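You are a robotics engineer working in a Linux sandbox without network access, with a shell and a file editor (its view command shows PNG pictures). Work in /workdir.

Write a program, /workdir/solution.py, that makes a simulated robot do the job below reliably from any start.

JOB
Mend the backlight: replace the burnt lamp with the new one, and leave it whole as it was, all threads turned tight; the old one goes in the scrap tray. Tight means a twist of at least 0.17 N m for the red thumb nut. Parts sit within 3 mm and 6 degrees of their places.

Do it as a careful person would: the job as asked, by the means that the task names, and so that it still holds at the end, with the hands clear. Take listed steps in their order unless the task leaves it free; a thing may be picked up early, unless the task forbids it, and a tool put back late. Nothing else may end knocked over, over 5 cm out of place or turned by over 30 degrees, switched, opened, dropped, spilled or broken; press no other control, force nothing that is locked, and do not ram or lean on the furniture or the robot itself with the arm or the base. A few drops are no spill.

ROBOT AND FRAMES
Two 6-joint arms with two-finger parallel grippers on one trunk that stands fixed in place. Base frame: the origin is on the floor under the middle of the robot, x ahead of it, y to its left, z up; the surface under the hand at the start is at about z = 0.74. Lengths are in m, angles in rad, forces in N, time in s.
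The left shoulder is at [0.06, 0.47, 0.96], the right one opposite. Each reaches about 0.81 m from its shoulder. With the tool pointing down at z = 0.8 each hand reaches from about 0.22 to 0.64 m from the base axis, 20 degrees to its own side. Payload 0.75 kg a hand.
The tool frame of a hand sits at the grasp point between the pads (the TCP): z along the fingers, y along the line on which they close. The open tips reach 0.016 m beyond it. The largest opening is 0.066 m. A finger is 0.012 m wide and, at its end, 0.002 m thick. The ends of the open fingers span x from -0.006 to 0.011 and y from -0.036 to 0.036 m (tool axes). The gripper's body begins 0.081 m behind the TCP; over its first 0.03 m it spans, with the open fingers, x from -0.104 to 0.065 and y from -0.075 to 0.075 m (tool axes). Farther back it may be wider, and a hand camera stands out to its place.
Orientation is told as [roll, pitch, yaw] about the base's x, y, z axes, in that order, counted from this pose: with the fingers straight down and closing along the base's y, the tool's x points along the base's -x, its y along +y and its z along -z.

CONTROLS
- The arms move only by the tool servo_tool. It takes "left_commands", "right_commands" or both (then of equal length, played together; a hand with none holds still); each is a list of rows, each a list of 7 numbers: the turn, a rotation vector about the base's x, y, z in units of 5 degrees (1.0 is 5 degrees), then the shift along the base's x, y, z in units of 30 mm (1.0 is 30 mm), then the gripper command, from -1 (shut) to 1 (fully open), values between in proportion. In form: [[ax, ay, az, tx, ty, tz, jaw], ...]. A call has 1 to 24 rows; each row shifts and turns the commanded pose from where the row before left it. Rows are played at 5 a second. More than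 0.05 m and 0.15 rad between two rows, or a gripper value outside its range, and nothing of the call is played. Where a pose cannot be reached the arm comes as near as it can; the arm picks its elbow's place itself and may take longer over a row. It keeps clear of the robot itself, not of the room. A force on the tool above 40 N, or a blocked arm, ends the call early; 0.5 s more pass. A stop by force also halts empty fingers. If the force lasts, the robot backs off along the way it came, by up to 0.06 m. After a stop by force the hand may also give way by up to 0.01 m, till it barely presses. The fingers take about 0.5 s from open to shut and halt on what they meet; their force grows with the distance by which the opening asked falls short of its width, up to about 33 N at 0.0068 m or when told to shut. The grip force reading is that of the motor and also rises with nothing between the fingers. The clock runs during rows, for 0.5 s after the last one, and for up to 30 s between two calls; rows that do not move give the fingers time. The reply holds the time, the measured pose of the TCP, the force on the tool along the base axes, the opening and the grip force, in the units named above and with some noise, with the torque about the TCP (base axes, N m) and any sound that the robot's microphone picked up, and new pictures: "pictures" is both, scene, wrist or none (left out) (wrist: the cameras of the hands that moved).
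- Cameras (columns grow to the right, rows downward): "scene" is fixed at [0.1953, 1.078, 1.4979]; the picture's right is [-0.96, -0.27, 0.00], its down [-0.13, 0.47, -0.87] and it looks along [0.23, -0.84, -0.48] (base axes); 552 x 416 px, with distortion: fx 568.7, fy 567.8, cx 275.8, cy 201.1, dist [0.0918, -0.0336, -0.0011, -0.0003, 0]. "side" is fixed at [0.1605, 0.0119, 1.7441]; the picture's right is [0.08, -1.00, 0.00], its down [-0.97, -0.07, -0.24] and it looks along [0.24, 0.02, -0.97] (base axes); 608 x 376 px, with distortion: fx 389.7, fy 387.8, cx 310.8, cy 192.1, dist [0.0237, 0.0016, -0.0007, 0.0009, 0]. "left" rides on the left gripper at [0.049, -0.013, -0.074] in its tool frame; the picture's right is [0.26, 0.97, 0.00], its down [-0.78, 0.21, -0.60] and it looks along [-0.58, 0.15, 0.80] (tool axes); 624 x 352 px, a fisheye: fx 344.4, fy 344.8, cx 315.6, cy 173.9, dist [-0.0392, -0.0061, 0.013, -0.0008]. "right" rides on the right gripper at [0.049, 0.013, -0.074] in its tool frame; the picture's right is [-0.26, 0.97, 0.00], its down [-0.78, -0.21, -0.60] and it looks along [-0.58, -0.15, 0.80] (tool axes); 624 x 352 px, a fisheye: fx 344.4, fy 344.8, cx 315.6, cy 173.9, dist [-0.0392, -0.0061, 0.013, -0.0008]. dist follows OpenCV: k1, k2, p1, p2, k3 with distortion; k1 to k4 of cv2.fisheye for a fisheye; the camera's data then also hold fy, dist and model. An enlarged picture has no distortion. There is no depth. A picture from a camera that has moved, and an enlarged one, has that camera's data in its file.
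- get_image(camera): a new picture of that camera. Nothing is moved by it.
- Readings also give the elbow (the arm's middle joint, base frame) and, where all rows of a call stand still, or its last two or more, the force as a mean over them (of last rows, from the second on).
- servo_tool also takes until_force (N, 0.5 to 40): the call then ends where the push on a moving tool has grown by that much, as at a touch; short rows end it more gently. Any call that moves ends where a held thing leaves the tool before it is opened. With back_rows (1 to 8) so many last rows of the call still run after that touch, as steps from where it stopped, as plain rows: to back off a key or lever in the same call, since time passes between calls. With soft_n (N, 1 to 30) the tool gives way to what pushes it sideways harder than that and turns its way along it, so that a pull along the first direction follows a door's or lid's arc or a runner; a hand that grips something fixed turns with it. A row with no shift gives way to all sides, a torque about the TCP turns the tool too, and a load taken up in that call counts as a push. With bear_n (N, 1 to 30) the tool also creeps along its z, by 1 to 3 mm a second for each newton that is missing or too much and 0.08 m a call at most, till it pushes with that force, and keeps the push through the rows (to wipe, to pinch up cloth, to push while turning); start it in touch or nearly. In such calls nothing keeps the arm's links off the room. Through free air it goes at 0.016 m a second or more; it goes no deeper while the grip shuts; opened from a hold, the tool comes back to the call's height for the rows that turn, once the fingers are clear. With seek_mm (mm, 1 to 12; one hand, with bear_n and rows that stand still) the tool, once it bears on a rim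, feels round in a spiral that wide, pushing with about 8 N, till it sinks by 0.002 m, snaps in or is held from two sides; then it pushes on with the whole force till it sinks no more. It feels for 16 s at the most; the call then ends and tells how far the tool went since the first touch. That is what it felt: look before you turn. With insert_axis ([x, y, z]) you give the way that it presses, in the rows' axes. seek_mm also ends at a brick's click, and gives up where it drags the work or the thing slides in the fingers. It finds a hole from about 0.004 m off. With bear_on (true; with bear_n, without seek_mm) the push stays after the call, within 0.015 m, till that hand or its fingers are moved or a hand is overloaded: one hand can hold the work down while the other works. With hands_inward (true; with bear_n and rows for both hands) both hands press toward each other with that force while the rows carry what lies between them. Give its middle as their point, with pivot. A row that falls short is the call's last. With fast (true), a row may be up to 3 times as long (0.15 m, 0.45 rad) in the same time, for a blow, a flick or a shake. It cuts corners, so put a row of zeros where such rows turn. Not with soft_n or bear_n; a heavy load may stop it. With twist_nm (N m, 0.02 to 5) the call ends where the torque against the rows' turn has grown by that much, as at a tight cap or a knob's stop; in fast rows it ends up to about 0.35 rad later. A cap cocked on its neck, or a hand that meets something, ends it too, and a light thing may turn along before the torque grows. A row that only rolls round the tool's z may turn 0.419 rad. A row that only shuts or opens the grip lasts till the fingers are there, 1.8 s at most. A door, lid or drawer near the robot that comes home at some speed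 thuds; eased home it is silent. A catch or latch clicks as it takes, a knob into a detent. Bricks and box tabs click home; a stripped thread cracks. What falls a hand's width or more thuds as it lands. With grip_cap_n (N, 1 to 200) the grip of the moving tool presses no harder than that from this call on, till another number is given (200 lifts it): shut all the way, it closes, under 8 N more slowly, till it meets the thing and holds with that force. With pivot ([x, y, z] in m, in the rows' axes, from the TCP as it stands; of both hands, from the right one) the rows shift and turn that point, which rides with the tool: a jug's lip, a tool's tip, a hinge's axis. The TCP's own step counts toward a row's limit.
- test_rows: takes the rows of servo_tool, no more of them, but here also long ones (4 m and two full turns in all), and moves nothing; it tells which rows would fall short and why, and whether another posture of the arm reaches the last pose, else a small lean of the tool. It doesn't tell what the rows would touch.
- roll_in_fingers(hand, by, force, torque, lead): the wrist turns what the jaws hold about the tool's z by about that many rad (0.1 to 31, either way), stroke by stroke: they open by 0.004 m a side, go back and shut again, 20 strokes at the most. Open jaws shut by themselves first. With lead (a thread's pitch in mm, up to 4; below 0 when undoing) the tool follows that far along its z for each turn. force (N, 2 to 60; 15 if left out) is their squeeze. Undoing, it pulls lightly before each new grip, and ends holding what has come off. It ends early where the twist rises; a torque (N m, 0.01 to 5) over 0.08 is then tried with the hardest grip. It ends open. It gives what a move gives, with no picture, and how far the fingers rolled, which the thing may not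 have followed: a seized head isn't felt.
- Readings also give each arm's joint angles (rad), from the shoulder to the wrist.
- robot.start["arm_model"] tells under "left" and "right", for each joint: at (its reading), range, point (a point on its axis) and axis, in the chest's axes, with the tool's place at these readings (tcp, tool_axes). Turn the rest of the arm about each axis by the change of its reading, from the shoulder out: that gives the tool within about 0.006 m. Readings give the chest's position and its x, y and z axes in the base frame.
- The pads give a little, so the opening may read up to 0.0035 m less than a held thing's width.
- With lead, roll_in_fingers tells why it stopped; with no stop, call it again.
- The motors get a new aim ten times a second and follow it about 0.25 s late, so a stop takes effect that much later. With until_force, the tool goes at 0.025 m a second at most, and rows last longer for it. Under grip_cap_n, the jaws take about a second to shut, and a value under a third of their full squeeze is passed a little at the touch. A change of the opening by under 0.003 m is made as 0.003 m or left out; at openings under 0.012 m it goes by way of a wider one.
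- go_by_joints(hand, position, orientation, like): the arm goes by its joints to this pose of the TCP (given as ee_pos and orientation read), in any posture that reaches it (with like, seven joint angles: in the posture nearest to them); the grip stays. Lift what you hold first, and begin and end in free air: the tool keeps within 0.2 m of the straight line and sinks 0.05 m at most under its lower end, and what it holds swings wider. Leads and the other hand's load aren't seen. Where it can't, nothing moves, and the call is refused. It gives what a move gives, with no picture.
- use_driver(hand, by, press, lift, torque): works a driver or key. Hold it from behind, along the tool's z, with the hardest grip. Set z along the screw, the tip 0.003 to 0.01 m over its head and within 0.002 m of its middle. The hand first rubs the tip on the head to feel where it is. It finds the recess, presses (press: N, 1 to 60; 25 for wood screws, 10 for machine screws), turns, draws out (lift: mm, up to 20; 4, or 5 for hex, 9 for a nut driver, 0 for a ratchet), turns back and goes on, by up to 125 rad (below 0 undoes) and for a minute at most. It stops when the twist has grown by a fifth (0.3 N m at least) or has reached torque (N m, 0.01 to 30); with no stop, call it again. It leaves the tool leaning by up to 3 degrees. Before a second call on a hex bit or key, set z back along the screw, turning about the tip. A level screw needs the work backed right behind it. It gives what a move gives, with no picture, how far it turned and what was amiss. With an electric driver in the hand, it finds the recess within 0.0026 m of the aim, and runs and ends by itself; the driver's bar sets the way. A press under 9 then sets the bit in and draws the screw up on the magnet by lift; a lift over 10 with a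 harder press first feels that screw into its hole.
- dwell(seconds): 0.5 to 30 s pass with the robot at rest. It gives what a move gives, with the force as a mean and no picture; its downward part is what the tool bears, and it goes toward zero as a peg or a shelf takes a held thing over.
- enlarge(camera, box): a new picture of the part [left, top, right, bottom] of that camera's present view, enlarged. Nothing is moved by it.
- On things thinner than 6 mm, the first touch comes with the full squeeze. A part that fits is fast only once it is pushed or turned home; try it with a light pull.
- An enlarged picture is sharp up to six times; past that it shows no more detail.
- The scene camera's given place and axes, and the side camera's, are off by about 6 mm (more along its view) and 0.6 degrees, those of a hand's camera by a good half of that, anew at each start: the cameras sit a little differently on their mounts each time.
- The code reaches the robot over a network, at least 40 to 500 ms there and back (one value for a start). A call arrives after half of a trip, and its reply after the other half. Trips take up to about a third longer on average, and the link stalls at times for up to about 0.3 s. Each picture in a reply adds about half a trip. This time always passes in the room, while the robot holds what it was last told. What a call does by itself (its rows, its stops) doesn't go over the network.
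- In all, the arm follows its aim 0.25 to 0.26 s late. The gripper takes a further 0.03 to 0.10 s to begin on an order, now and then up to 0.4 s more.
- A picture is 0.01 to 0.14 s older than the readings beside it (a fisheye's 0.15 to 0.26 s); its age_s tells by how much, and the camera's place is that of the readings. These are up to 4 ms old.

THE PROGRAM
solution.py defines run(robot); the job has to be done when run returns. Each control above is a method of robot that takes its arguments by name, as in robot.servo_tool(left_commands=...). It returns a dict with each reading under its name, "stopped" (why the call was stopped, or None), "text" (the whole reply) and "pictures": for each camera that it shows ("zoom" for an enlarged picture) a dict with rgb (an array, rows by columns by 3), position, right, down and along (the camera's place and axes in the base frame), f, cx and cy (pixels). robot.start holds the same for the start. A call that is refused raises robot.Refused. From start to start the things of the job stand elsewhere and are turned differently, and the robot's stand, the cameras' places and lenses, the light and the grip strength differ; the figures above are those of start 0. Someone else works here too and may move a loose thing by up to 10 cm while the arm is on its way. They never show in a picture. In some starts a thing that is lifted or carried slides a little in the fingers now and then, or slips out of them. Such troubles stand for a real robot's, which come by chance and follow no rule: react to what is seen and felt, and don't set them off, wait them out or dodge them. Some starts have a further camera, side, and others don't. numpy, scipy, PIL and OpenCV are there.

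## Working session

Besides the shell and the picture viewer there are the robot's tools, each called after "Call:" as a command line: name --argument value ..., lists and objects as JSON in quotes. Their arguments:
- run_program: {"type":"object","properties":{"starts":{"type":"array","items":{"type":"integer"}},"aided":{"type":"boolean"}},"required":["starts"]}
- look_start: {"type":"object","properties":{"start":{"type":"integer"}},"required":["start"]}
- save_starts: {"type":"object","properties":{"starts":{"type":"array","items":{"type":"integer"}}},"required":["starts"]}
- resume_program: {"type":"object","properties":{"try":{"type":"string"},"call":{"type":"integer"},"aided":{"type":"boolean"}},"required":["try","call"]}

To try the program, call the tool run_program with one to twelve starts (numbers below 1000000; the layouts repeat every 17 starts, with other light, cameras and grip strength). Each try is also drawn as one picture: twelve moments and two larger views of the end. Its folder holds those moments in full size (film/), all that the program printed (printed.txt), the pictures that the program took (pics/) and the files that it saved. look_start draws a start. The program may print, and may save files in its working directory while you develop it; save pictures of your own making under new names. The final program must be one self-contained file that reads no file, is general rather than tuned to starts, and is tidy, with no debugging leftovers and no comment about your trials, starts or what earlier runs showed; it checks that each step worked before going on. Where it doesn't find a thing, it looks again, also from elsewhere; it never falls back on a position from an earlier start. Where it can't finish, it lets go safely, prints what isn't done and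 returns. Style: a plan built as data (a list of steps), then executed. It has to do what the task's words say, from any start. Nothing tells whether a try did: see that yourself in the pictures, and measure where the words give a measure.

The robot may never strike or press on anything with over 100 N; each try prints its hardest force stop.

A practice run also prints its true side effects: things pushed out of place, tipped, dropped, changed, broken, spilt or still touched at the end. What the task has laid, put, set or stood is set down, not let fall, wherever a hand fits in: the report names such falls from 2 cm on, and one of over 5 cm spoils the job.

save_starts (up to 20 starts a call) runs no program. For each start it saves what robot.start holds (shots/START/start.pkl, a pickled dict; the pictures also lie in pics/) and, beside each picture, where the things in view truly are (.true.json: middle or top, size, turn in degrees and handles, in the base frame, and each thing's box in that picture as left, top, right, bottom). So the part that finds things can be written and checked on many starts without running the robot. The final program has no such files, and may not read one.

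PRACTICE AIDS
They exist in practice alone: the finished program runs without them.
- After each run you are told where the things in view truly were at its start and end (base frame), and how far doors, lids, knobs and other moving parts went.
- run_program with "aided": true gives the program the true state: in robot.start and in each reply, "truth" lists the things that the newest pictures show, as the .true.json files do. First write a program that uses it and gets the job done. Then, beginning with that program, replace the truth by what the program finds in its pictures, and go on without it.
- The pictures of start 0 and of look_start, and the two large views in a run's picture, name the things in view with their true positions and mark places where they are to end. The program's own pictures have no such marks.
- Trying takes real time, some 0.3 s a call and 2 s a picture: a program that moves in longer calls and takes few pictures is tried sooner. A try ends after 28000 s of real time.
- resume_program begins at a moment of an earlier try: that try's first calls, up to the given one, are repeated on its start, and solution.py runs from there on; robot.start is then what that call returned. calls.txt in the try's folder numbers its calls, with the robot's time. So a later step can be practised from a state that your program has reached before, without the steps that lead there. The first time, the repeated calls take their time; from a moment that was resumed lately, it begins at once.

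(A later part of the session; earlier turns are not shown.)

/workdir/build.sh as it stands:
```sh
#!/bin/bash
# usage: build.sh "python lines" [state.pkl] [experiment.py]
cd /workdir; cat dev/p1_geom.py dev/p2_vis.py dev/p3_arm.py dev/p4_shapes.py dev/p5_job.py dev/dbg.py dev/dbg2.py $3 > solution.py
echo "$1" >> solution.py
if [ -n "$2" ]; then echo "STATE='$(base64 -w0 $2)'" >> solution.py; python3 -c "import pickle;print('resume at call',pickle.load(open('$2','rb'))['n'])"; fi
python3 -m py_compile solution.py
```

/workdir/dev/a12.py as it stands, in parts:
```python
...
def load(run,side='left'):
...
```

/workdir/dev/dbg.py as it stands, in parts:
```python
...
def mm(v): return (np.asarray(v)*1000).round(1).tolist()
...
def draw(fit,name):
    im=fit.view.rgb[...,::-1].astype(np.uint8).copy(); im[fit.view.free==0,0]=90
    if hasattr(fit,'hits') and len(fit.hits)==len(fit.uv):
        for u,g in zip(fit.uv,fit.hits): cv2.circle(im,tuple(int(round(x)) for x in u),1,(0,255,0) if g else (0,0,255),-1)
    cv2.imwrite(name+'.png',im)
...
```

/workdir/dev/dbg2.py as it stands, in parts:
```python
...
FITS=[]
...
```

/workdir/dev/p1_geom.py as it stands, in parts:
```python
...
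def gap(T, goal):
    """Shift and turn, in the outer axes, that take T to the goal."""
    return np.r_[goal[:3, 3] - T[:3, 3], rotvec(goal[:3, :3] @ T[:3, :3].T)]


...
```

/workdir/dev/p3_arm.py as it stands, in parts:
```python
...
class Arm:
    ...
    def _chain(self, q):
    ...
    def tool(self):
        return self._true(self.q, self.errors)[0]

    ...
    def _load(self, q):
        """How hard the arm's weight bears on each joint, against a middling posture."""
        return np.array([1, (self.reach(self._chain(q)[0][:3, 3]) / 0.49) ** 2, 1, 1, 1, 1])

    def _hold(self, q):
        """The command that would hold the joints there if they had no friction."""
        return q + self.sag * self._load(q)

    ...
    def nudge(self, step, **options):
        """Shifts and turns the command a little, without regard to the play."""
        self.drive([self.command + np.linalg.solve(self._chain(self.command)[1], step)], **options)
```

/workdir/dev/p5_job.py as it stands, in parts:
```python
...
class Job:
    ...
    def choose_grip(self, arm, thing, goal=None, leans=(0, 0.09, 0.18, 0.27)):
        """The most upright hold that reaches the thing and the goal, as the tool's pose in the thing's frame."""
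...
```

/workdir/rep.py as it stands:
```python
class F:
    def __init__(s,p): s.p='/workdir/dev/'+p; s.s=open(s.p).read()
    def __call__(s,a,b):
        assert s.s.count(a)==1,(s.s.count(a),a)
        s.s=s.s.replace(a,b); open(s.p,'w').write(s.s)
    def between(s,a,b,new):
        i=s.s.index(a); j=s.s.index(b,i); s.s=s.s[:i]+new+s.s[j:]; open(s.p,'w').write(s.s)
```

Call:
run_program --starts '[4,1,3,14,23,27]' --aided true

```text
start 4: the program ran to its end; ended at 1067 s after 860 calls; force stops 0; side effects: none; picture: runs/036_start4/film.png
truly, at the start (base frame, m): new lamp middle [0.524, 0.116, 0.753], turned 85.0 degrees; white reflector middle [0.425, 0.14, 0.774], turned -90.0 degrees; blue diffuser frame middle [0.425, 0.14, 0.788], turned -90.0 degrees; opal pane middle [0.425, 0.14, 0.796], turned -90.0 degrees; wooden field frame middle [0.425, 0.14, 0.806], turned -90.0 degrees; red thumb nut middle [0.425, 0.208, 0.819], turned -90.0 degrees; red thumb nut middle [0.425, 0.072, 0.819], turned -90.0 degrees; scrap tray top [0.47, -0.095, 0.752], turned 90.0 degrees; scrap tray middle [0.47, -0.095, 0.76], turned -90.0 degrees; backlight base middle [0.425, 0.14, 0.786], turned -90.0 degrees; repair kit board middle [0.4, 0.14, 0.748], turned -90.0 degrees; backlight leaflet middle [0.675, 0.18, 0.873], turned -90.0 degrees
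truly, at the end (base frame, m): new lamp middle [0.423, 0.14, 0.769], turned 91.0 degrees; white reflector middle [0.423, 0.14, 0.774], turned -89.0 degrees; blue diffuser frame middle [0.423, 0.14, 0.788], turned -89.0 degrees; opal pane middle [0.423, 0.14, 0.796], turned -89.0 degrees; wooden field frame middle [0.423, 0.14, 0.806], turned -89.0 degrees; red thumb nut middle [0.422, 0.208, 0.819], turned -72.0 degrees; red thumb nut middle [0.424, 0.072, 0.819], turned -92.0 degrees; burnt lamp middle [0.471, -0.094, 0.757], turned -90.0 degrees; scrap tray top [0.47, -0.095, 0.752], turned 90.0 degrees; backlight base middle [0.423, 0.14, 0.786], turned -89.0 degrees; repair kit board middle [0.4, 0.14, 0.748], turned -90.0 degrees; scrap tray middle [0.47, -0.095, 0.76], turned -90.0 degrees; backlight leaflet middle [0.675, 0.18, 0.873], turned -90.0 degrees
== 0 #0 find the backlight
== 1 #13 calibrate the arms
== 2 #36 find the other things
== 3 #67 lay out the work
   home (429.5 146.2 748.0|-91.2 t0.0) work (416.2 155.9 748.0|-91.2 t0.0) shelf (421.0 375.9 756.0|-91.2 t0.0) new (527.5 120.8 746.7|83.2 t0.1) tray (476.1 -89.6 748.0|88.9 t0.0) rails (411.0 376.1 751.4|178.8 t0.0)
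== 4 #67 lay the new lamp ready
== 5 #94 draw the backlight within easy reach
== 6 #130 take off the near thumb nut
h0.4 h0.1 h0.9 h1.7 h2.6 h3.5 h4.4 h5.2 h5.7 h6.1 == 7 #211 take off the far thumb nut
h0.3 h0.0 h0.8 h1.7 h2.6 h3.4 h4.3 h5.2 h5.5 h6.4 == 8 #290 lift the frames off the studs
== 9 #316 put the burnt lamp in the scrap tray
== 10 #374 set the new lamp on its pins
   #398-413 dip True [-0.1, -0.4, -4.3] hold [2.7, 0.0, 19.3]
== 11 #419 put the frames back on the studs
   #441-450 dip True [0.2, -1.4, -5.9] hold [2.5, -0.8, 21.5]
== 12 #460 put the near thumb nut on its stud
   #479-496 dip False [-6.9, 2.3, 0.2] hold [3.4, 0.1, 20.7]
   #498-512 dip False [-0.1, -1.0, -1.4] hold [3.3, 0.1, 20.9]
   #514-528 dip True [-0.4, -1.0, -4.3] hold [4.2, -0.0, 19.5]
h6.2 == 13 #533 screw it down tight
h6.2 h6.3 h5.4 h4.5 h3.6 h2.8 h2.0 h1.4 wind 2.8>-2.24 True tz0.24 lag0.027
== 14 #643 put the far thumb nut on its stud
   #662-680 dip False [-6.3, -0.6, -0.0] hold [2.1, -0.0, 22.7]
   #682-697 dip True [-0.2, -1.2, -3.5] hold [2.0, 0.0, 22.7]
h5.5 == 15 #702 screw it down tight
h6.4 h6.4 h5.5 h4.6 h3.8 h2.8 h2.0 h1.1 wind 2.8>-2.44 True tz0.23 lag0.033
== 16 #810 check the near thumb nut again
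h1.1 h0.7 wind 2.9>2.44 True tz0.20 lag0.025
== 17 #834 slide the backlight back to its place
== 18 #856 clear the hands
done #860

start 1: the program ran to its end; ended at 1282 s after 1071 calls; force stops 0; side effects: none; picture: runs/036_start1/film.png
truly, at the start (base frame, m): new lamp middle [0.31, -0.036, 0.753], turned -1.0 degrees; white reflector middle [0.425, 0.04, 0.774], turned -90.0 degrees; blue diffuser frame middle [0.425, 0.04, 0.788], turned -90.0 degrees; opal pane middle [0.425, 0.04, 0.796], turned -90.0 degrees; wooden field frame middle [0.425, 0.04, 0.806], turned -90.0 degrees; red thumb nut middle [0.425, 0.108, 0.819], turned -90.0 degrees; red thumb nut middle [0.425, -0.028, 0.819], turned -90.0 degrees; scrap tray top [0.415, -0.209, 0.752], turned -29.0 degrees; backlight base middle [0.425, 0.04, 0.786], turned -90.0 degrees; repair kit board middle [0.4, 0.04, 0.748], turned -90.0 degrees; scrap tray middle [0.415, -0.209, 0.76], turned 151.0 degrees; backlight leaflet middle [0.695, 0.087, 0.873], turned -88.0 degrees
truly, at the end (base frame, m): new lamp middle [0.425, 0.042, 0.769], turned -89.0 degrees; white reflector middle [0.425, 0.041, 0.774], turned -89.0 degrees; blue diffuser frame middle [0.425, 0.041, 0.788], turned -89.0 degrees; opal pane middle [0.425, 0.041, 0.796], turned -89.0 degrees; wooden field frame middle [0.425, 0.041, 0.806], turned -89.0 degrees; red thumb nut middle [0.425, 0.11, 0.819], turned -54.0 degrees; red thumb nut middle [0.426, -0.026, 0.819], turned -39.0 degrees; burnt lamp middle [0.415, -0.208, 0.757], turned 151.0 degrees; scrap tray top [0.415, -0.209, 0.752], turned -29.0 degrees; scrap tray middle [0.415, -0.209, 0.76], turned 151.0 degrees; backlight base middle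 [0.426, 0.042, 0.786], turned -90.0 degrees; repair kit board middle [0.4, 0.04, 0.748], turned -90.0 degrees
== 0 #0 find the backlight
== 1 #13 calibrate the arms
== 2 #35 find the other things
== 3 #62 lay out the work
   home (420.7 36.3 748.0|-86.7 t0.0) work (367.4 105.0 748.0|-86.7 t0.0) shelf (458.0 270.5 756.0|-86.7 t0.0) new (308.7 -44.1 747.7|2.4 t0.0) tray (420.2 -213.0 748.0|154.3 t0.0) rails (383.2 266.2 748.3|3.3 t0.0)
== 4 #62 lay the new lamp ready
== 5 #88 draw the backlight within easy reach
== 6 #126 take off the near thumb nut
h0.4 h0.0 h0.9 h1.7 h2.6 h3.5 h4.4 h5.3 h6.1 h6.1 == 7 #213 take off the far thumb nut
h0.4 h0.0 h0.8 h1.8 h2.6 h3.6 h4.4 h5.4 h5.7 h5.7 == 8 #306 lift the frames off the studs
== 9 #333 put the burnt lamp in the scrap tray
== 10 #394 set the new lamp on its pins
   #417-429 dip False [-0.3, -0.6, -2.2] hold [3.7, 0.0, 19.3]
   #430-451 dip False [-0.1, -0.8, -2.2] hold [3.7, 0.0, 19.4]
   #452-478 dip True [-0.1, -0.4, -4.7] hold [3.7, 0.1, 19.4]
== 11 #484 put the frames back on the studs
   #505-516 dip True [-1.1, 0.2, -7.6] hold [3.6, 0.3, 22.3]
== 12 #526 put the near thumb nut on its stud
   #547-560 dip False [-5.1, 3.4, 1.0] hold [5.2, -0.2, 21.0]
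   #562-579 dip True [-0.6, -0.8, -3.6] hold [4.4, -0.1, 22.0]
h5.7 == 13 #584 screw it down tight
h6.3 h6.3 h5.5 h4.5 h3.8 h2.8 h1.7 h0.7 wind 2.8>-2.20 True tz0.25 lag0.025
== 14 #672 put the far thumb nut on its stud
   #694-710 dip False [-2.3, 6.0, 1.8] hold [5.7, -0.4, 21.0]
   #712-727 dip False [0.1, -0.5, -1.3] hold [4.5, -0.2, 22.8]
   #729-741 dip False [0.8, -0.8, 1.4] hold [5.4, -0.3, 21.4]
   #743-760 dip False [0.7, -0.4, -0.7] hold [4.5, -0.1, 22.8]
   #762-771 dip False [1.5, -0.8, 0.8] hold [4.9, -0.3, 22.1]
   #773-797 dip False [0.5, -0.2, -1.1] hold [4.4, -0.1, 22.9]
  !! #799 Failed('the thumb nut does not go on its stud') at [('put_on_nut', 1347)]
   #833 in hand thumb nut [2.5, 0.4, -0.0] [0.0, 0.0, -0.0] 1.0 37 w 0.0228
   #831-846 dip False [-5.7, 0.3, 4.1] hold [6.5, -0.4, 21.7]
   #848-869 dip True [-1.0, -0.8, -3.4] hold [3.7, 0.1, 25.8]
h6.9 == 15 #874 screw it down tight
h6.3 h6.2 h5.4 h4.5 h3.6 h2.8 h1.8 h1.0 wind 2.8>-2.42 True tz0.25 lag0.027
== 16 #970 check the near thumb nut again
h0.6 h0.2 wind 2.8>2.40 True tz0.26 lag0.036
== 17 #988 slide the backlight back to its place
== 18 #1067 clear the hands
done #1071

start 3: the program ran to its end; ended at 983 s after 798 calls; force stops 0; side effects: none; picture: runs/036_start3/film.png
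truly, at the start (base frame, m): new lamp middle [0.298, 0.023, 0.753], turned -99.0 degrees; white reflector middle [0.425, 0.14, 0.774], turned -90.0 degrees; blue diffuser frame middle [0.425, 0.14, 0.788], turned -90.0 degrees; opal pane middle [0.425, 0.14, 0.796], turned -90.0 degrees; wooden field frame middle [0.425, 0.14, 0.806], turned -90.0 degrees; red thumb nut middle [0.425, 0.208, 0.819], turned -90.0 degrees; red thumb nut middle [0.425, 0.072, 0.819], turned -90.0 degrees; scrap tray top [0.47, -0.095, 0.752], turned 90.0 degrees; scrap tray middle [0.47, -0.095, 0.76], turned -90.0 degrees; backlight base middle [0.425, 0.14, 0.786], turned -90.0 degrees; repair kit board middle [0.4, 0.14, 0.748], turned -90.0 degrees; checkered cloth middle [0.729, 0.526, 0.762], its own corners [[0.69, 0.54, 0.741], [0.637, 0.487, 0.772], [0.724, 0.431, 0.741], [0.778, 0.593, 0.746]], 22% lying open; backlight leaflet middle [0.686, 0.075, 0.873], turned -91.0 degrees
truly, at the end (base frame, m): new lamp middle [0.416, 0.151, 0.769], turned -89.0 degrees; white reflector middle [0.416, 0.151, 0.774], turned -89.0 degrees; blue diffuser frame middle [0.416, 0.151, 0.788], turned -89.0 degrees; opal pane middle [0.416, 0.151, 0.796], turned -89.0 degrees; wooden field frame middle [0.416, 0.151, 0.806], turned -89.0 degrees; red thumb nut middle [0.334, 0.221, 0.755], turned -90.0 degrees; red thumb nut middle [0.33, 0.077, 0.755], turned -50.0 degrees; burnt lamp middle [0.472, -0.094, 0.757], turned -90.0 degrees; scrap tray top [0.47, -0.095, 0.752], turned 90.0 degrees; backlight base middle [0.415, 0.151, 0.786], turned -89.0 degrees; repair kit board middle [0.4, 0.14, 0.748], turned -90.0 degrees; scrap tray middle [0.47, -0.095, 0.76], turned -90.0 degrees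; backlight leaflet middle [0.686, 0.075, 0.873], turned -91.0 degrees
cklight
== 1 #13 calibrate the arms
== 2 #35 find the other things
== 3 #63 lay out the work
   home (431.4 151.7 748.0|-91.0 t0.0) work (421.1 162.6 748.0|-91.0 t0.0) shelf (424.8 382.6 756.0|-91.0 t0.0) new (302.1 35.9 748.4|80.4 t0.0) tray (473.7 -84.4 748.0|89.1 t0.0) rails (409.8 382.8 750.4|179.0 t0.0)
== 4 #63 lay the new lamp ready
== 5 #89 draw the backlight within easy reach
== 6 #124 take off the near thumb nut
h0.3 h0.0 h0.8 h1.7 h2.6 h3.5 h4.4 h5.2 h6.3 h5.7 == 7 #204 take off the far thumb nut
h0.3 h-0.0 h0.8 h1.7 h2.6 h3.4 h4.3 h5.2 h5.9 h5.6 == 8 #295 lift the frames off the studs
== 9 #322 put the burnt lamp in the scrap tray
== 10 #381 set the new lamp on its pins
  !! #400 Stopped('the left hand was stopped: stopped in row 7 (left hand): the held thing left the tool; the commanded pose is now the measured one') at [('fit_lamp', 1286), ('carry', 1091), ('travel', 618), ('rise', 613), ('glide', 551), ('follow', 534), ('drive', 523), ('play', 505)]
   #436-446 dip False [-0.3, -0.0, -2.4] hold [3.9, 0.1, 20.0]
   #447-463 dip False [-0.6, 0.1, -2.1] hold [3.9, 0.1, 20.0]
   #464-478 dip True [-0.2, -0.3, -3.8] hold [3.9, 0.1, 20.0]
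== 11 #484 put the frames back on the studs
   #507-518 dip True [-0.3, -1.5, -4.5] hold [1.6, 0.3, 21.5]
== 12 #528 put the near thumb nut on its stud
   #564 sight l backlight (421.2 163.3 748.2|-90.4 t0.4) 0.74 107
   #545-564 dip False [-7.1, 4.2, 0.4] hold [5.4, 0.0, 21.5]
   #566-580 dip False [-0.6, 0.9, -0.2] hold [5.0, -0.0, 22.0]
   #603 sight l backlight (421.2 163.2 748.2|-90.4 t0.5) 0.79 122
   #582-603 dip False [-0.3, 1.6, 0.4] hold [5.2, -0.1, 21.7]
   #605-619 dip False [-0.4, 0.9, -0.5] hold [5.0, 0.0, 22.1]
   #635 sight l backlight (421.3 163.2 748.0|-90.4 t0.5) 0.77 120
   #621-635 dip False [-0.1, 1.0, 0.4] hold [5.4, -0.1, 21.6]
   #648 sight l backlight (421.2 163.1 748.4|-90.4 t0.5) 0.78 120
   #637-648 dip False [-0.6, 1.3, 0.1] hold [5.0, -0.0, 22.0]
  !! #650 Failed('the thumb nut does not go on its stud') at [('put_on_nut', 1347)]
   #687-698 dip False [-7.6, 1.1, 1.3] hold [6.7, -0.1, 21.0]
   #700-714 dip False [0.1, 0.1, -1.1] hold [5.8, 0.1, 22.3]
   #716-731 dip False [-0.3, 1.5, 1.2] hold [6.6, -0.1, 21.2]
   #733-747 dip False [-0.3, 1.6, -0.0] hold [5.8, 0.1, 22.3]
   #749-767 dip False [-1.0, 1.5, 0.0] hold [5.8, 0.0, 22.3]
   #769-781 dip False [-0.1, 0.0, -1.2] hold [5.7, 0.0, 22.3]
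  !! #783 Failed('the thumb nut does not go on its stud') at [('put_on_nut', 1347)]
GAVE UP

start 14: the program ran to its end; ended at 1697 s after 1245 calls; force stops 2, the hardest at 40 N; side effects: lb base was pushed out of place; picture: runs/036_start14/film.png
truly, at the start (base frame, m): new lamp middle [0.327, -0.275, 0.753], turned -17.0 degrees; white reflector middle [0.475, 0.04, 0.774], turned -90.0 degrees; blue diffuser frame middle [0.475, 0.04, 0.788], turned -90.0 degrees; opal pane middle [0.475, 0.04, 0.796], turned -90.0 degrees; wooden field frame middle [0.475, 0.04, 0.806], turned -90.0 degrees; red thumb nut middle [0.475, 0.108, 0.819], turned -90.0 degrees; red thumb nut middle [0.475, -0.028, 0.819], turned -90.0 degrees; scrap tray top [0.495, -0.178, 0.752], turned 150.0 degrees; repair kit board middle [0.45, 0.04, 0.748], turned -90.0 degrees; backlight base middle [0.475, 0.04, 0.786], turned -90.0 degrees; scrap tray middle [0.495, -0.178, 0.76], turned -30.0 degrees; backlight leaflet middle [0.725, 0.013, 0.873], turned -89.0 degrees
truly, at the end (base frame, m): new lamp middle [0.386, 0.104, 0.769], turned -90.0 degrees; white reflector middle [0.387, 0.103, 0.774], turned -90.0 degrees; blue diffuser frame middle [0.387, 0.103, 0.788], turned -90.0 degrees; opal pane middle [0.386, 0.103, 0.796], turned -90.0 degrees; wooden field frame middle [0.386, 0.103, 0.806], turned -90.0 degrees; red thumb nut middle [0.386, 0.172, 0.819], turned -84.0 degrees; red thumb nut middle [0.387, 0.036, 0.819], turned -120.0 degrees; burnt lamp middle [0.498, -0.175, 0.757], turned 149.0 degrees; scrap tray top [0.495, -0.178, 0.752], turned 150.0 degrees; backlight base middle [0.387, 0.104, 0.786], turned -90.0 degrees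; repair kit board middle [0.45, 0.04, 0.748], turned -90.0 degrees; scrap tray middle [0.495, -0.178, 0.76], turned -30.0 degrees; backlight leaflet middle [0.725, 0.013, 0.873], turned -89.0 degrees
rnt lamp [-0.7, 0.0, -0.2] [0.03, 1.97, 0.14] 0.68 103 w 0.0331
   #482 sight r burnt lamp (500.2 -183.7 753.1|150.0 t0.0) 0.65 110
== 10 #482 set the new lamp on its pins
   #505-519 dip True [-0.1, -0.2, -3.7] hold [4.1, 0.0, 18.9]
== 11 #525 put the frames back on the studs
   #547-560 dip False [-0.2, 0.6, -0.4] hold [4.2, -1.1, 22.2]
   #561-570 dip True [-0.9, -1.9, -7.3] hold [4.2, -1.1, 22.2]
== 12 #580 put the near thumb nut on its stud
   #601-613 dip False [-2.7, 7.4, 0.3] hold [4.6, 0.2, 19.8]
   #615-632 dip True [-0.9, 0.0, -4.1] hold [4.5, 0.3, 20.0]
h6.0 == 13 #637 screw it down tight
h6.3 h6.2 h5.6 h4.7 h3.8 h2.9 h2.1 h1.1 wind 2.8>-2.78 True tz0.28 lag0.029
== 14 #755 put the far thumb nut on its stud
   #774-798 dip False [-5.4, 5.3, 0.3] hold [4.3, -0.0, 23.2]
   #800-812 dip False [0.4, 0.9, -0.9] hold [4.0, -0.0, 23.6]
   #814-823 dip False [0.9, 1.5, 1.1] hold [4.7, -0.1, 22.6]
   #825-844 dip False [1.2, 1.9, 0.0] hold [3.9, 0.0, 23.7]
   #846-859 dip False [1.1, 1.4, -0.3] hold [3.9, -0.0, 23.7]
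   #861-887 dip False [0.0, 1.0, -0.7] hold [4.2, -0.0, 23.3]
  !! #889 Failed('the thumb nut does not go on its stud') at [('put_on_nut', 1347)]
   #922-947 dip False [-6.5, 4.8, 0.3] hold [3.8, -0.1, 21.6]
   #949-960 dip False [-0.1, 1.0, -1.2] hold [3.7, -0.0, 21.8]
   #962-983 dip False [0.8, 1.9, 1.4] hold [4.6, -0.2, 20.5]
   #985-1004 dip False [0.3, 1.1, -1.2] hold [3.6, -0.0, 21.9]
   #1006-1017 dip False [-0.2, 2.1, 1.3] hold [4.5, -0.2, 20.7]
   #1019-1044 dip True [-0.9, 0.6, -3.4] hold [3.6, -0.1, 21.9]
h6.9 == 15 #1049 screw it down tight
h6.3 h6.3 h5.4 h4.6 h3.7 h2.9 h2.0 h1.0 wind 2.8>-2.34 True tz0.28 lag0.029
== 16 #1181 check the near thumb nut again
h0.8 h0.4 wind 2.8>2.30 True tz0.25 lag0.034
== 17 #1206 slide the backlight back to its place
  !! #1219 Stopped('the left hand was stopped: stopped in row 5 (left hand): the force on the tool passed its limit at 40 N (the readings are from after the stop); the commanded pose is now the measured one') at [('push_back', 1187), ('slide_backlight', 1175), ('shove', 626), ('glide', 551), ('follow', 534), ('drive', 523), ('play', 505)]
  !! #1240 Stopped('the left hand was stopped: stopped in row 6 (left hand): the force on the tool passed its limit at 40 N (the readings are from after the stop); the commanded pose is now the measured one') at [('push_back', 1187), ('slide_backlight', 1175), ('shove', 626), ('glide', 551), ('follow', 534), ('drive', 523), ('play', 505)]
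GAVE UP

start 23: the program ran to its end; ended at 1194 s after 1028 calls; force stops 2, the hardest at 42 N; side effects: lb base was pushed out of place; picture: runs/036_start23/film.png
truly, at the start (base frame, m): new lamp middle [0.336, -0.08, 0.753], turned 138.0 degrees; white reflector middle [0.475, 0.04, 0.774], turned -90.0 degrees; blue diffuser frame middle [0.475, 0.04, 0.788], turned -90.0 degrees; opal pane middle [0.475, 0.04, 0.796], turned -90.0 degrees; wooden field frame middle [0.475, 0.04, 0.806], turned -90.0 degrees; red thumb nut middle [0.475, 0.108, 0.819], turned -90.0 degrees; red thumb nut middle [0.475, -0.028, 0.819], turned -90.0 degrees; scrap tray top [0.52, -0.195, 0.752], turned 90.0 degrees; repair kit board middle [0.45, 0.04, 0.748], turned -90.0 degrees; backlight base middle [0.475, 0.04, 0.786], turned -90.0 degrees; scrap tray middle [0.52, -0.195, 0.76], turned -90.0 degrees
truly, at the end (base frame, m): new lamp middle [0.37, 0.109, 0.769], turned 88.0 degrees; white reflector middle [0.37, 0.109, 0.774], turned -92.0 degrees; blue diffuser frame middle [0.37, 0.109, 0.788], turned -92.0 degrees; opal pane middle [0.37, 0.109, 0.796], turned -92.0 degrees; wooden field frame middle [0.37, 0.109, 0.806], turned -92.0 degrees; red thumb nut middle [0.372, 0.177, 0.819], turned -97.0 degrees; red thumb nut middle [0.368, 0.041, 0.819], turned -131.0 degrees; burnt lamp middle [0.521, -0.195, 0.757], turned -90.0 degrees; scrap tray top [0.52, -0.195, 0.752], turned 90.0 degrees; backlight base middle [0.37, 0.109, 0.786], turned -91.0 degrees; repair kit board middle [0.45, 0.04, 0.748], turned -90.0 degrees; scrap tray middle [0.52, -0.195, 0.76], turned -90.0 degrees; backlight leaflet middle [0.742, 0.015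, 0.873], turned -85.0 degrees
each
== 6 #134 take off the near thumb nut
h0.3 h0.1 h0.9 h1.7 h2.6 h3.5 h4.4 h5.3 h5.6 h6.4 == 7 #223 take off the far thumb nut
h0.4 h0.1 h0.9 h1.8 h2.6 h3.6 h4.5 h5.4 h5.7 h6.4 == 8 #320 lift the frames off the studs
== 9 #346 put the burnt lamp in the scrap tray
   #391 in hand burnt lamp [-1.6, 0.1, 0.2] [0.11, -0.22, 0.23] 0.89 134 w 0.0331
   #405 sight r burnt lamp (516.8 -194.8 751.8|-94.3 t0.0) 0.74 126
== 10 #405 set the new lamp on its pins
   #433-447 dip True [-0.0, -0.1, -4.0] hold [4.5, -0.1, 19.2]
== 11 #453 put the frames back on the studs
   #475-493 dip True [-1.5, -0.3, -6.4] hold [3.8, 0.1, 23.1]
   #497 press pile of frames from [-0.7, -0.4, -12.1] to [-0.7, -0.4, -2.5] [0.08, 0.06, -0.09] F [ 0.6 -0.8  1.4]
== 12 #503 put the near thumb nut on its stud
   #526-553 dip False [-1.9, 6.1, 0.5] hold [5.3, -0.0, 20.4]
   #555-568 dip False [-0.8, 0.1, -2.2] hold [5.0, 0.3, 20.8]
   #570-585 dip False [1.7, 0.7, 2.1] hold [6.7, -0.1, 18.6]
   #587-609 dip False [1.7, -0.1, -0.0] hold [5.2, 0.3, 20.7]
   #611-628 dip True [-0.7, -0.7, -3.3] hold [5.1, 0.4, 20.6]
h5.5 == 13 #633 screw it down tight
h6.6 h6.5 h5.8 h4.9 h4.0 h3.1 h2.2 h1.2 wind 2.8>-2.46 True tz0.21 lag0.032
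== 14 #731 put the far thumb nut on its stud
   #753-764 dip False [-5.7, 3.1, -1.4] hold [2.8, 0.1, 21.9]
   #766-781 dip False [1.2, -1.5, -0.3] hold [3.9, -0.2, 20.5]
   #783-801 dip False [0.1, 0.9, -1.6] hold [2.8, 0.2, 20.2]
   #803-822 dip False [1.8, -0.0, 1.5] hold [4.1, -0.1, 18.6]
   #824-845 dip True [-0.4, 0.3, -3.1] hold [2.9, 0.2, 20.0]
h7.0 == 15 #850 screw it down tight
h6.3 h6.4 h5.5 h4.6 h3.7 h2.8 h2.0 h1.1 wind 2.8>-2.53 True tz0.27 lag0.033
== 16 #965 check the near thumb nut again
h0.9 h0.6 wind 2.9>2.51 True tz0.32 lag0.038
== 17 #986 slide the backlight back to its place
  !! #1005 Stopped('the left hand was stopped: stopped in row 5 (left hand): the force on the tool passed its limit at 40 N (the readings are from after the stop); the commanded pose is now the measured one') at [('push_back', 1187), ('slide_backlight', 1175), ('shove', 626), ('glide', 551), ('follow', 534), ('drive', 523), ('play', 505)]
  !! #1023 Stopped('the left hand was stopped: stopped in row 5 (left hand): the force on the tool passed its limit at 42 N (the readings are from after the stop); the commanded pose is now the measured one') at [('push_back', 1187), ('slide_backlight', 1175), ('shove', 626), ('glide', 551), ('follow', 534), ('drive', 523), ('play', 505)]
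GAVE UP

start 27: the program ran to its end; ended at 1110 s after 919 calls; force stops 2, the hardest at 40 N; side effects: lb base was pushed out of place; picture: runs/036_start27/film.png
truly, at the start (base frame, m): new lamp middle [0.283, -0.192, 0.753], turned -66.0 degrees; white reflector middle [0.425, 0.04, 0.774], turned -90.0 degrees; blue diffuser frame middle [0.425, 0.04, 0.788], turned -90.0 degrees; opal pane middle [0.425, 0.04, 0.796], turned -90.0 degrees; wooden field frame middle [0.425, 0.04, 0.806], turned -90.0 degrees; red thumb nut middle [0.425, 0.108, 0.819], turned -90.0 degrees; red thumb nut middle [0.425, -0.028, 0.819], turned -90.0 degrees; scrap tray top [0.47, -0.195, 0.752], turned 90.0 degrees; backlight base middle [0.425, 0.04, 0.786], turned -90.0 degrees; repair kit board middle [0.4, 0.04, 0.748], turned -90.0 degrees; backlight leaflet middle [0.701, 0.056, 0.873], turned -97.0 degrees; scrap tray middle [0.47, -0.195, 0.76], turned -90.0 degrees
truly, at the end (base frame, m): new lamp middle [0.373, 0.098, 0.769], turned 90.0 degrees; white reflector middle [0.374, 0.098, 0.774], turned -90.0 degrees; blue diffuser frame middle [0.373, 0.098, 0.788], turned -90.0 degrees; opal pane middle [0.373, 0.098, 0.796], turned -90.0 degrees; wooden field frame middle [0.373, 0.098, 0.806], turned -90.0 degrees; red thumb nut middle [0.373, 0.167, 0.819], turned -85.0 degrees; red thumb nut middle [0.374, 0.031, 0.819], turned -77.0 degrees; burnt lamp middle [0.471, -0.193, 0.757], turned -90.0 degrees; scrap tray top [0.47, -0.195, 0.752], turned 90.0 degrees; backlight base middle [0.373, 0.099, 0.786], turned -90.0 degrees; repair kit board middle [0.4, 0.04, 0.748], turned -90.0 degrees; backlight leaflet middle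 [0.701, 0.056, 0.873], turned -97.0 degrees; scrap tray middle [0.47, -0.195, 0.76], turned -90.0 degrees
56.0|-87.7 t0.0) new (291.4 -192.8 747.3|116.4 t0.0) tray (477.9 -190.4 748.0|92.1 t0.0) rails (391.8 274.4 747.5|2.3 t0.0)
== 4 #62 lay the new lamp ready
   #71 sight r new lamp (292.0 -192.6 746.4|116.4 t0.0) 0.0 0
  !! #71 Failed('the new lamp is not where it was') at [('lay_lamp_ready', 1162), ('bring', 1108), ('pick', 1116), ('grip', 1052), ('locate', 1042), ('_s', 1491), ('sight', 985)]
== 5 #142 draw the backlight within easy reach
== 6 #177 take off the near thumb nut
h0.4 h0.1 h0.9 h1.8 h2.7 h3.6 h4.5 h5.3 h5.6 h6.3 == 7 #260 take off the far thumb nut
h0.4 h0.2 h1.0 h1.8 h2.7 h3.5 h4.5 h5.3 h5.6 h5.7 == 8 #345 lift the frames off the studs
== 9 #371 put the burnt lamp in the scrap tray
   #429 sight r burnt lamp (479.6 -187.5 752.5|-87.8 t0.0) 0.77 131
== 10 #429 set the new lamp on its pins
   #453-470 dip True [-0.3, -0.4, -3.8] hold [3.0, -0.0, 19.5]
== 11 #476 put the frames back on the studs
   #498-507 dip True [-0.6, -0.7, -6.9] hold [2.9, -0.8, 23.0]
== 12 #517 put the near thumb nut on its stud
   #537-547 dip False [-6.9, 0.1, 1.0] hold [4.3, -0.0, 21.7]
   #549-562 dip True [-0.2, -0.3, -4.1] hold [3.6, 0.0, 22.7]
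h6.9 == 13 #567 screw it down tight
h5.8 h5.8 h5.5 h4.7 h3.9 h3.1 h2.4 h1.6 wind 2.8>-2.31 True tz0.24 lag0.025
== 14 #672 put the far thumb nut on its stud
   #691-708 dip False [-8.3, -0.7, -0.5] hold [2.7, 0.1, 19.9]
   #710-725 dip False [-1.2, -0.6, -1.2] hold [3.1, 0.1, 19.4]
   #727-737 dip False [-0.0, -0.3, -0.1] hold [4.0, -0.0, 18.2]
   #739-749 dip True [-0.2, -1.3, -3.9] hold [4.1, -0.0, 18.0]
h6.3 == 15 #754 screw it down tight
h6.1 h6.2 h5.3 h4.4 h3.5 h2.7 h1.8 h0.9 wind 2.8>-2.54 True tz0.24 lag0.021
== 16 #853 check the near thumb nut again
h1.6 h0.9 wind 2.8>2.37 True tz0.29 lag0.017
== 17 #879 slide the backlight back to its place
  !! #891 Stopped('the left hand was stopped: stopped in row 5 (left hand): the force on the tool passed its limit at 40 N (the readings are from after the stop); the commanded pose is now the measured one') at [('push_back', 1187), ('slide_backlight', 1175), ('shove', 626), ('glide', 551), ('follow', 534), ('drive', 523), ('play', 505)]
  !! #914 Stopped('the left hand was stopped: stopped in row 5 (left hand): the force on the tool passed its limit at 40 N (the readings are from after the stop); the commanded pose is now the measured one') at [('push_back', 1187), ('slide_backlight', 1175), ('shove', 626), ('glide', 551), ('follow', 534), ('drive', 523), ('play', 505)]
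GAVE UP
```

```bash
cd /workdir; python3 - <<'EOF'
import pickle,numpy as np
for d,a,b in (('036_start4',625,834),('036_start27',650,879),('036_start23',715,986)):
    s,c=pickle.load(open('runs/'+d+'/calls.pkl','rb')); print(d)
    out=[]
    for i,(n,k,r) in list(enumerate(c))[a:b]:
        if n=='servo_tool' and k['left_commands'][0][6]<-0.9 and r['left_ft_torque'][2]>0.11 and r['left_joint angles'][6]**2>3.5:
            out.append('%s%.2f:%.2f'%('R' if abs(np.array(k['left_commands'])[:,2].sum())>0.3 else '',r['left_joint angles'][6],r['left_ft_torque'][2]))
        if n=='enlarge':
            y=[t['yaw'] for t in r['truth'] if 'thumb' in t['name'] and t['centre'][2]<0.8205 and t['centre'][2]>0.8]
            if not out or out[-1]!=y: out.append(y)
    print(*out)
s,c=pickle.load(open('runs/036_start27/calls.pkl','rb'))
for i,(n,k,r) in list(enumerate(c))[884:893]+list(enumerate(c))[148:166]:
    if n=='servo_tool' and 'left_commands' in k:
        R=np.array(k['left_commands']); print(i+1,len(R),(R[:,3:6].sum(0)*30).round(1),round(R[0,6],2),r['left_ee_pos'],r['left_orientation'],r['left_ft_force'],r['left_gripper_width'])
EOF
```

```text
036_start4
-2.00:0.25 -2.00:0.22 -2.00:0.20 R-2.05:0.29 -2.06:0.26 -2.06:0.24 -2.07:0.18 R-2.12:0.34 -2.13:0.31 -2.14:0.23 -2.14:0.20 R-2.19:0.37 -2.20:0.27 -2.21:0.31 -2.21:0.24 [-69.0] R-2.78:0.14 [-69.0] [-69.0, 144.0] [-69.0, -177.0] R-1.94:0.27 -1.95:0.25 -1.95:0.25 -1.95:0.24 R-2.02:0.26 -2.02:0.22 -2.02:0.18 -2.03:0.18 R-2.14:0.17 -2.15:0.14 -2.15:0.13 -2.15:0.13 R-2.33:0.32 -2.33:0.32 -2.34:0.21 -2.34:0.21 R-2.39:0.40 -2.40:0.36 -2.41:0.24 -2.41:0.23 [-69.0, -92.0] R2.55:0.27 2.54:0.21 2.54:0.23 2.53:0.24 R2.48:0.39 2.48:0.33 2.47:0.28 2.46:0.20
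036_start27
R-2.04:0.25 -2.05:0.23 -2.05:0.19 -2.05:0.18 R-2.14:0.30 -2.14:0.27 -2.15:0.23 -2.15:0.18 R-2.21:0.36 -2.21:0.28 -2.22:0.20 -2.22:0.20 R-2.27:0.35 -2.28:0.35 -2.29:0.29 -2.29:0.24 [-81.0] [-81.0, 163.0] [-81.0, -157.0] R-1.92:0.29 -1.92:0.24 -1.93:0.18 -1.93:0.17 R-2.02:0.36 -2.03:0.26 -2.04:0.29 -2.04:0.18 R-2.10:0.30 -2.10:0.25 -2.10:0.25 -2.11:0.19 R-2.17:0.24 -2.18:0.22 -2.18:0.22 -2.18:0.20 R-2.26:0.19 -2.27:0.15 -2.27:0.18 R-2.44:0.29 -2.45:0.29 -2.46:0.24 -2.46:0.20 R-2.50:0.41 -2.51:0.31 -2.52:0.29 -2.52:0.24 [-81.0, -77.0] R2.47:0.33 2.46:0.22 2.46:0.23 2.46:0.23 R2.40:0.33 2.40:0.35 2.39:0.28 2.39:0.29
036_start23
-2.09:0.21 R-2.17:0.18 -2.18:0.21 -2.18:0.19 -2.19:0.13 R-2.31:0.30 -2.32:0.23 -2.32:0.21 -2.33:0.17 R-2.41:0.39 -2.41:0.31 -2.42:0.32 -2.42:0.21 [-85.0] [-86.0] [-87.0] [-88.0] [-88.0, 113.0] [-88.0, 152.0] -1.87:0.18 R-1.96:0.26 -1.96:0.23 -1.97:0.16 -1.97:0.20 R-2.06:0.26 -2.07:0.16 -2.07:0.13 -2.07:0.13 R-2.25:0.28 -2.26:0.23 -2.26:0.22 -2.27:0.18 R-2.34:0.34 -2.34:0.31 -2.35:0.18 -2.35:0.17 R-2.41:0.37 -2.42:0.26 -2.42:0.27 -2.42:0.20 R-2.48:0.37 -2.48:0.32 -2.49:0.27 -2.49:0.27 [-88.0, -131.0] R2.57:0.43 2.56:0.41 2.55:0.34 2.55:0.32
885 5 [  0.    1.8 -50.6] 1.0 [0.3645, 0.108, 0.8512] [-0.012, 0.004, -1.527] [0.8, -1.2, 2.9] 0.0656
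886 1 [0. 0. 0.] 1.0 [0.3644, 0.1081, 0.851] [-0.012, 0.004, -1.527] [0.2, 0.0, 3.2] 0.0656
888 10 [  0.4  -0.1 -60.2] 1.0 [0.3654, 0.1082, 0.791] [-0.007, 0.007, -1.531] [0.7, -0.6, 2.9] 0.0656
889 1 [ 3.3 -2.3  8.4] 1.0 [0.3659, 0.1083, 0.79] [-0.007, 0.005, -1.532] [-0.4, -1.0, -0.7] 0.0656
890 3 [0. 0. 0.] -1.0 [0.365, 0.1082, 0.7899] [-0.009, 0.007, -1.534] [0.0, -0.9, 1.2] 0.0551
891 14 [ 60.5 -66.5  -5.4] -1.0 [0.371, 0.1013, 0.7891] [-0.024, 0.024, -1.541] [13.4, -15.4, 0.3] 0.0551
892 1 [0. 0. 0.] -1.0 [0.3709, 0.1013, 0.7891] [-0.022, 0.024, -1.541] [13.8, -16.5, 0.3] 0.0551
893 3 [0. 0. 0.] 1.0 [0.3706, 0.1016, 0.7892] [-0.026, 0.026, -1.541] [-2.8, 2.9, -0.3] 0.066
149 1 [0. 0. 0.] 1.0 [0.4254, 0.0382, 0.8528] [-0.01, 0.0, -1.536] [0.1, -0.9, 2.9] 0.066
151 10 [  1.   -0.1 -60.2] 1.0 [0.4262, 0.0381, 0.7928] [-0.009, -0.002, -1.534] [1.1, -1.7, 2.7] 0.066
152 1 [ 1.8 -2.2 10.5] 1.0 [0.4257, 0.0399, 0.789] [-0.009, 0.002, -1.534] [7.3, -10.4, -1.5] 0.066
153 1 [ 0.2  0.1 -0.4] 1.0 [0.4253, 0.0403, 0.788] [-0.009, 0.003, -1.534] [7.6, -8.6, -2.1] 0.066
154 3 [0. 0. 0.] -1.0 [0.4255, 0.0404, 0.7881] [-0.009, 0.003, -1.534] [3.3, -3.6, 0.4] 0.0551
155 14 [-59.4  67.3  -2.2] -1.0 [0.3704, 0.1045, 0.7877] [-0.002, -0.014, -1.526] [15.3, -16.3, -3.5] 0.0551
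156 1 [-3.1  2.1 -0. ] -1.0 [0.3687, 0.1066, 0.7879] [-0.002, -0.014, -1.522] [14.8, -17.8, -4.3] 0.0551
157 1 [-1.8  0.7 -0. ] -1.0 [0.3676, 0.1076, 0.7878] [-0.004, -0.012, -1.522] [14.9, -15.9, -4.6] 0.0551
158 1 [-1. -0. -0.] -1.0 [0.3669, 0.1083, 0.7879] [-0.002, -0.017, -1.522] [15.4, -15.8, -4.1] 0.0551
159 1 [-0.5 -0.5  0. ] -1.0 [0.3668, 0.1084, 0.788] [0.0, -0.017, -1.522] [15.7, -15.7, -3.8] 0.0551
160 1 [-0.5 -0.5 -0. ] -1.0 [0.3667, 0.1085, 0.788] [0.0, -0.017, -1.522] [12.9, -12.6, -6.2] 0.0551
161 1 [-0.4 -0.6 -0. ] -1.0 [0.3666, 0.1086, 0.788] [0.0, -0.017, -1.522] [12.3, -12.8, -5.9] 0.0551
162 1 [-0.3 -0.7 -0. ] -1.0 [0.3661, 0.1091, 0.7878] [-0.002, -0.015, -1.522] [9.2, -8.7, -7.0] 0.0551
163 1 [ 0.1 -1.  -0. ] -1.0 [0.3647, 0.1099, 0.788] [-0.002, -0.007, -1.529] [3.8, -3.3, -5.6] 0.0551
164 1 [ 5.6  3.6 -5.6] -1.0 [0.3647, 0.1099, 0.7879] [-0.002, -0.007, -1.529] [2.9, -2.8, -0.8] 0.0551
165 3 [0. 0. 0.] 1.0 [0.3646, 0.1098, 0.788] [-0.004, -0.009, -1.531] [-1.5, -1.4, -1.7] 0.066
166 14 [ -0.9   0.6 116.5] 1.0 [0.3644, 0.1107, 0.8951] [-0.007, -0.009, -1.533] [0.7, -0.8, -5.1] 0.066
```

```bash
cd /workdir; cat >> dev/dbg2.py <<'EOF'
import builtins
OUT=open('log.txt','w'); say=builtins.print
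def print(*a,**k): say(*a,**k,file=OUT); OUT.flush()
EOF
python3 - <<'EOF'
from rep import F
f=F('dbg2.py')
f("""                    if FITS: draw(FITS[-1],'fail_%d'%robot.n)""","""                    say('!! step',number,'#%d'%robot.n,str(e)[:110])
                    if FITS: draw(FITS[-1],'fail_%d'%robot.n)""")
f("else: print('GAVE UP')","else: say('GAVE UP')")
f("print('done #%d'%robot.n)","say('done #%d'%robot.n)")
EOF
cat > dev/e22.py <<'EOF'
def experiment(job):
    arm,base=job.left,job.base; robot=arm.robot; R=[]
    arm.errors=job.home_errors
    grip=job.choose_grip(arm,base,job.home); job.grip(arm,base,grip); z0=arm.tool[2,3]; p0=arm.tool[:3,3].copy()
    def rec(tag):
        w=np.r_[arm.force,arm.reply['left_ft_torque']]; R.append((arm.command-arm._hold(arm.q),arm._chain(arm.q)[1].T@w))
        say(tag,mm(arm.tool[:3,3]-p0),'cmd',mm(gap(arm._chain(arm.q)[0],arm._chain(arm.command-arm.sag*arm._load(arm.q))[0])[:3]),arm.force)
    for k in range(7):
        arm.nudge(np.array([0,0,0.004,0,0,0])); rec('up')
        if arm.tool[2,3]>z0+0.004: break
    for k in range(2): arm.nudge(np.array([0,0,-0.004,0,0,0])); rec('down')
    for k in range(8): arm.nudge(np.array([0.003,-0.003,0,0,0,0])); rec('out')
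    for k in range(5): arm.nudge(np.array([0.003,0.003,0,0,0,0.01])); rec('side')
    L=np.array([r[0] for r in R]); T=np.array([r[1] for r in R])
    for j in range(6): say(j,np.polyfit(L[:,j],T[:,j],1).round(2),np.ptp(L[:,j]).round(4))
EOF
./build.sh "VERBOSE=1" runs/036_start27/state_17.pkl dev/e22.py
```

```text
resume at call 879
```

Call:
resume_program --try "036_start27" --call 879 --aided true

```text
start 27: the program ran to its end; ended at 1091 s after 33 calls; force stops 0; side effects: lb base was pushed out of place; lb well is still touched; picture: runs/037_start27/film.png
truly, at the start (base frame, m): new lamp middle [0.283, -0.192, 0.753], turned -66.0 degrees; white reflector middle [0.425, 0.04, 0.774], turned -90.0 degrees; blue diffuser frame middle [0.425, 0.04, 0.788], turned -90.0 degrees; opal pane middle [0.425, 0.04, 0.796], turned -90.0 degrees; wooden field frame middle [0.425, 0.04, 0.806], turned -90.0 degrees; red thumb nut middle [0.425, 0.108, 0.819], turned -90.0 degrees; red thumb nut middle [0.425, -0.028, 0.819], turned -90.0 degrees; scrap tray top [0.47, -0.195, 0.752], turned 90.0 degrees; backlight base middle [0.425, 0.04, 0.786], turned -90.0 degrees; repair kit board middle [0.4, 0.04, 0.748], turned -90.0 degrees; backlight leaflet middle [0.701, 0.056, 0.873], turned -97.0 degrees; scrap tray middle [0.47, -0.195, 0.76], turned -90.0 degrees
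truly, at the end (base frame, m): new lamp middle [0.391, 0.102, 0.77], turned 92.0 degrees; white reflector middle [0.391, 0.102, 0.775], turned -88.0 degrees; blue diffuser frame middle [0.391, 0.102, 0.789], turned -88.0 degrees; opal pane middle [0.391, 0.102, 0.797], turned -88.0 degrees; wooden field frame middle [0.391, 0.102, 0.807], turned -88.0 degrees; red thumb nut middle [0.389, 0.171, 0.82], turned -83.0 degrees; red thumb nut middle [0.394, 0.035, 0.82], turned -75.0 degrees; burnt lamp middle [0.471, -0.192, 0.757], turned -90.0 degrees; scrap tray top [0.47, -0.195, 0.752], turned 90.0 degrees; backlight base middle [0.391, 0.102, 0.787], turned -88.0 degrees; repair kit board middle [0.4, 0.04, 0.748], turned -90.0 degrees; backlight leaflet middle [0.701, 0.056, 0.873], turned -97.0 degrees; scrap tray middle [0.47, -0.195, 0.76], turned -90.0 degrees
up [-0.0, 0.1, -0.0] cmd [0.2, -0.5, 3.9] [ 1.4 -2.7 -5.4]
up [-1.0, 0.8, -0.1] cmd [1.1, -1.3, 8.0] [  1.   -1.8 -12.6]
up [-1.7, 1.5, 0.4] cmd [1.9, -2.1, 11.5] [  2.3  -3.7 -15. ]
up [-2.8, 2.8, 0.5] cmd [3.0, -3.5, 15.5] [  4.6  -5.6 -16.7]
up [-4.0, 4.2, 0.7] cmd [4.1, -4.9, 19.3] [  3.7  -4.4 -18. ]
up [-5.4, 5.5, 0.9] cmd [5.6, -6.3, 23.1] [  3.5  -3.6 -22.2]
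up [-7.2, 7.5, 1.3] cmd [7.4, -8.5, 26.7] [  1.7  -3.5 -24.3]
down [-7.5, 7.6, 1.4] cmd [7.6, -8.5, 22.6] [  3.6  -3.6 -23. ]
down [-6.3, 6.9, 1.2] cmd [6.3, -7.7, 18.8] [  2.8  -3.3 -19.5]
out [-5.0, 5.4, 2.6] cmd [8.1, -9.1, 17.3] [ -7.3   8.7 -21.5]
out [-1.6, 2.1, 4.5] cmd [7.8, -8.6, 15.2] [ -8.8   8.6 -20.3]
out [1.5, -0.7, 4.9] cmd [7.7, -8.7, 14.6] [ -9.    9.8 -19.8]
out [4.7, -3.7, 3.5] cmd [7.7, -8.5, 15.8] [ -9.   10.8 -20.9]
out [7.5, -6.6, 2.4] cmd [7.9, -8.5, 16.6] [ -9.5  10.6 -20.9]
out [10.6, -9.7, 2.5] cmd [7.9, -8.2, 16.3] [ -9.5  10.6 -20.6]
out [13.3, -12.6, 2.7] cmd [8.4, -8.1, 16.0] [ -9.5  11.9 -19.4]
out [16.3, -15.6, 2.3] cmd [8.3, -7.9, 16.1] [ -9.4  11.5 -20.5]
side [19.9, -12.6, 2.0] cmd [7.7, -7.8, 16.4] [ -7.1   7.2 -19.4]
side [22.9, -9.6, 1.9] cmd [7.5, -7.6, 16.5] [ -3.7   3.7 -19.6]
side [26.4, -6.4, 1.7] cmd [6.8, -7.7, 16.7] [ -3.1   3.3 -20.7]
side [26.9, -6.1, 1.6] cmd [9.2, -5.0, 16.7] [ -4.1   2.4 -19.5]
side [27.2, -6.1, 1.6] cmd [11.8, -2.0, 16.7] [ -7.    3.7 -18.9]
0 [-90.24   0.04] 0.0145
1 [-8.19  9.41] 0.0421
2 [-386.36   -0.79] 0.0261
3 [-62.45   0.07] 0.0063
4 [-145.67    1.18] 0.0191
5 [-7.71 -0.02] 0.02
```

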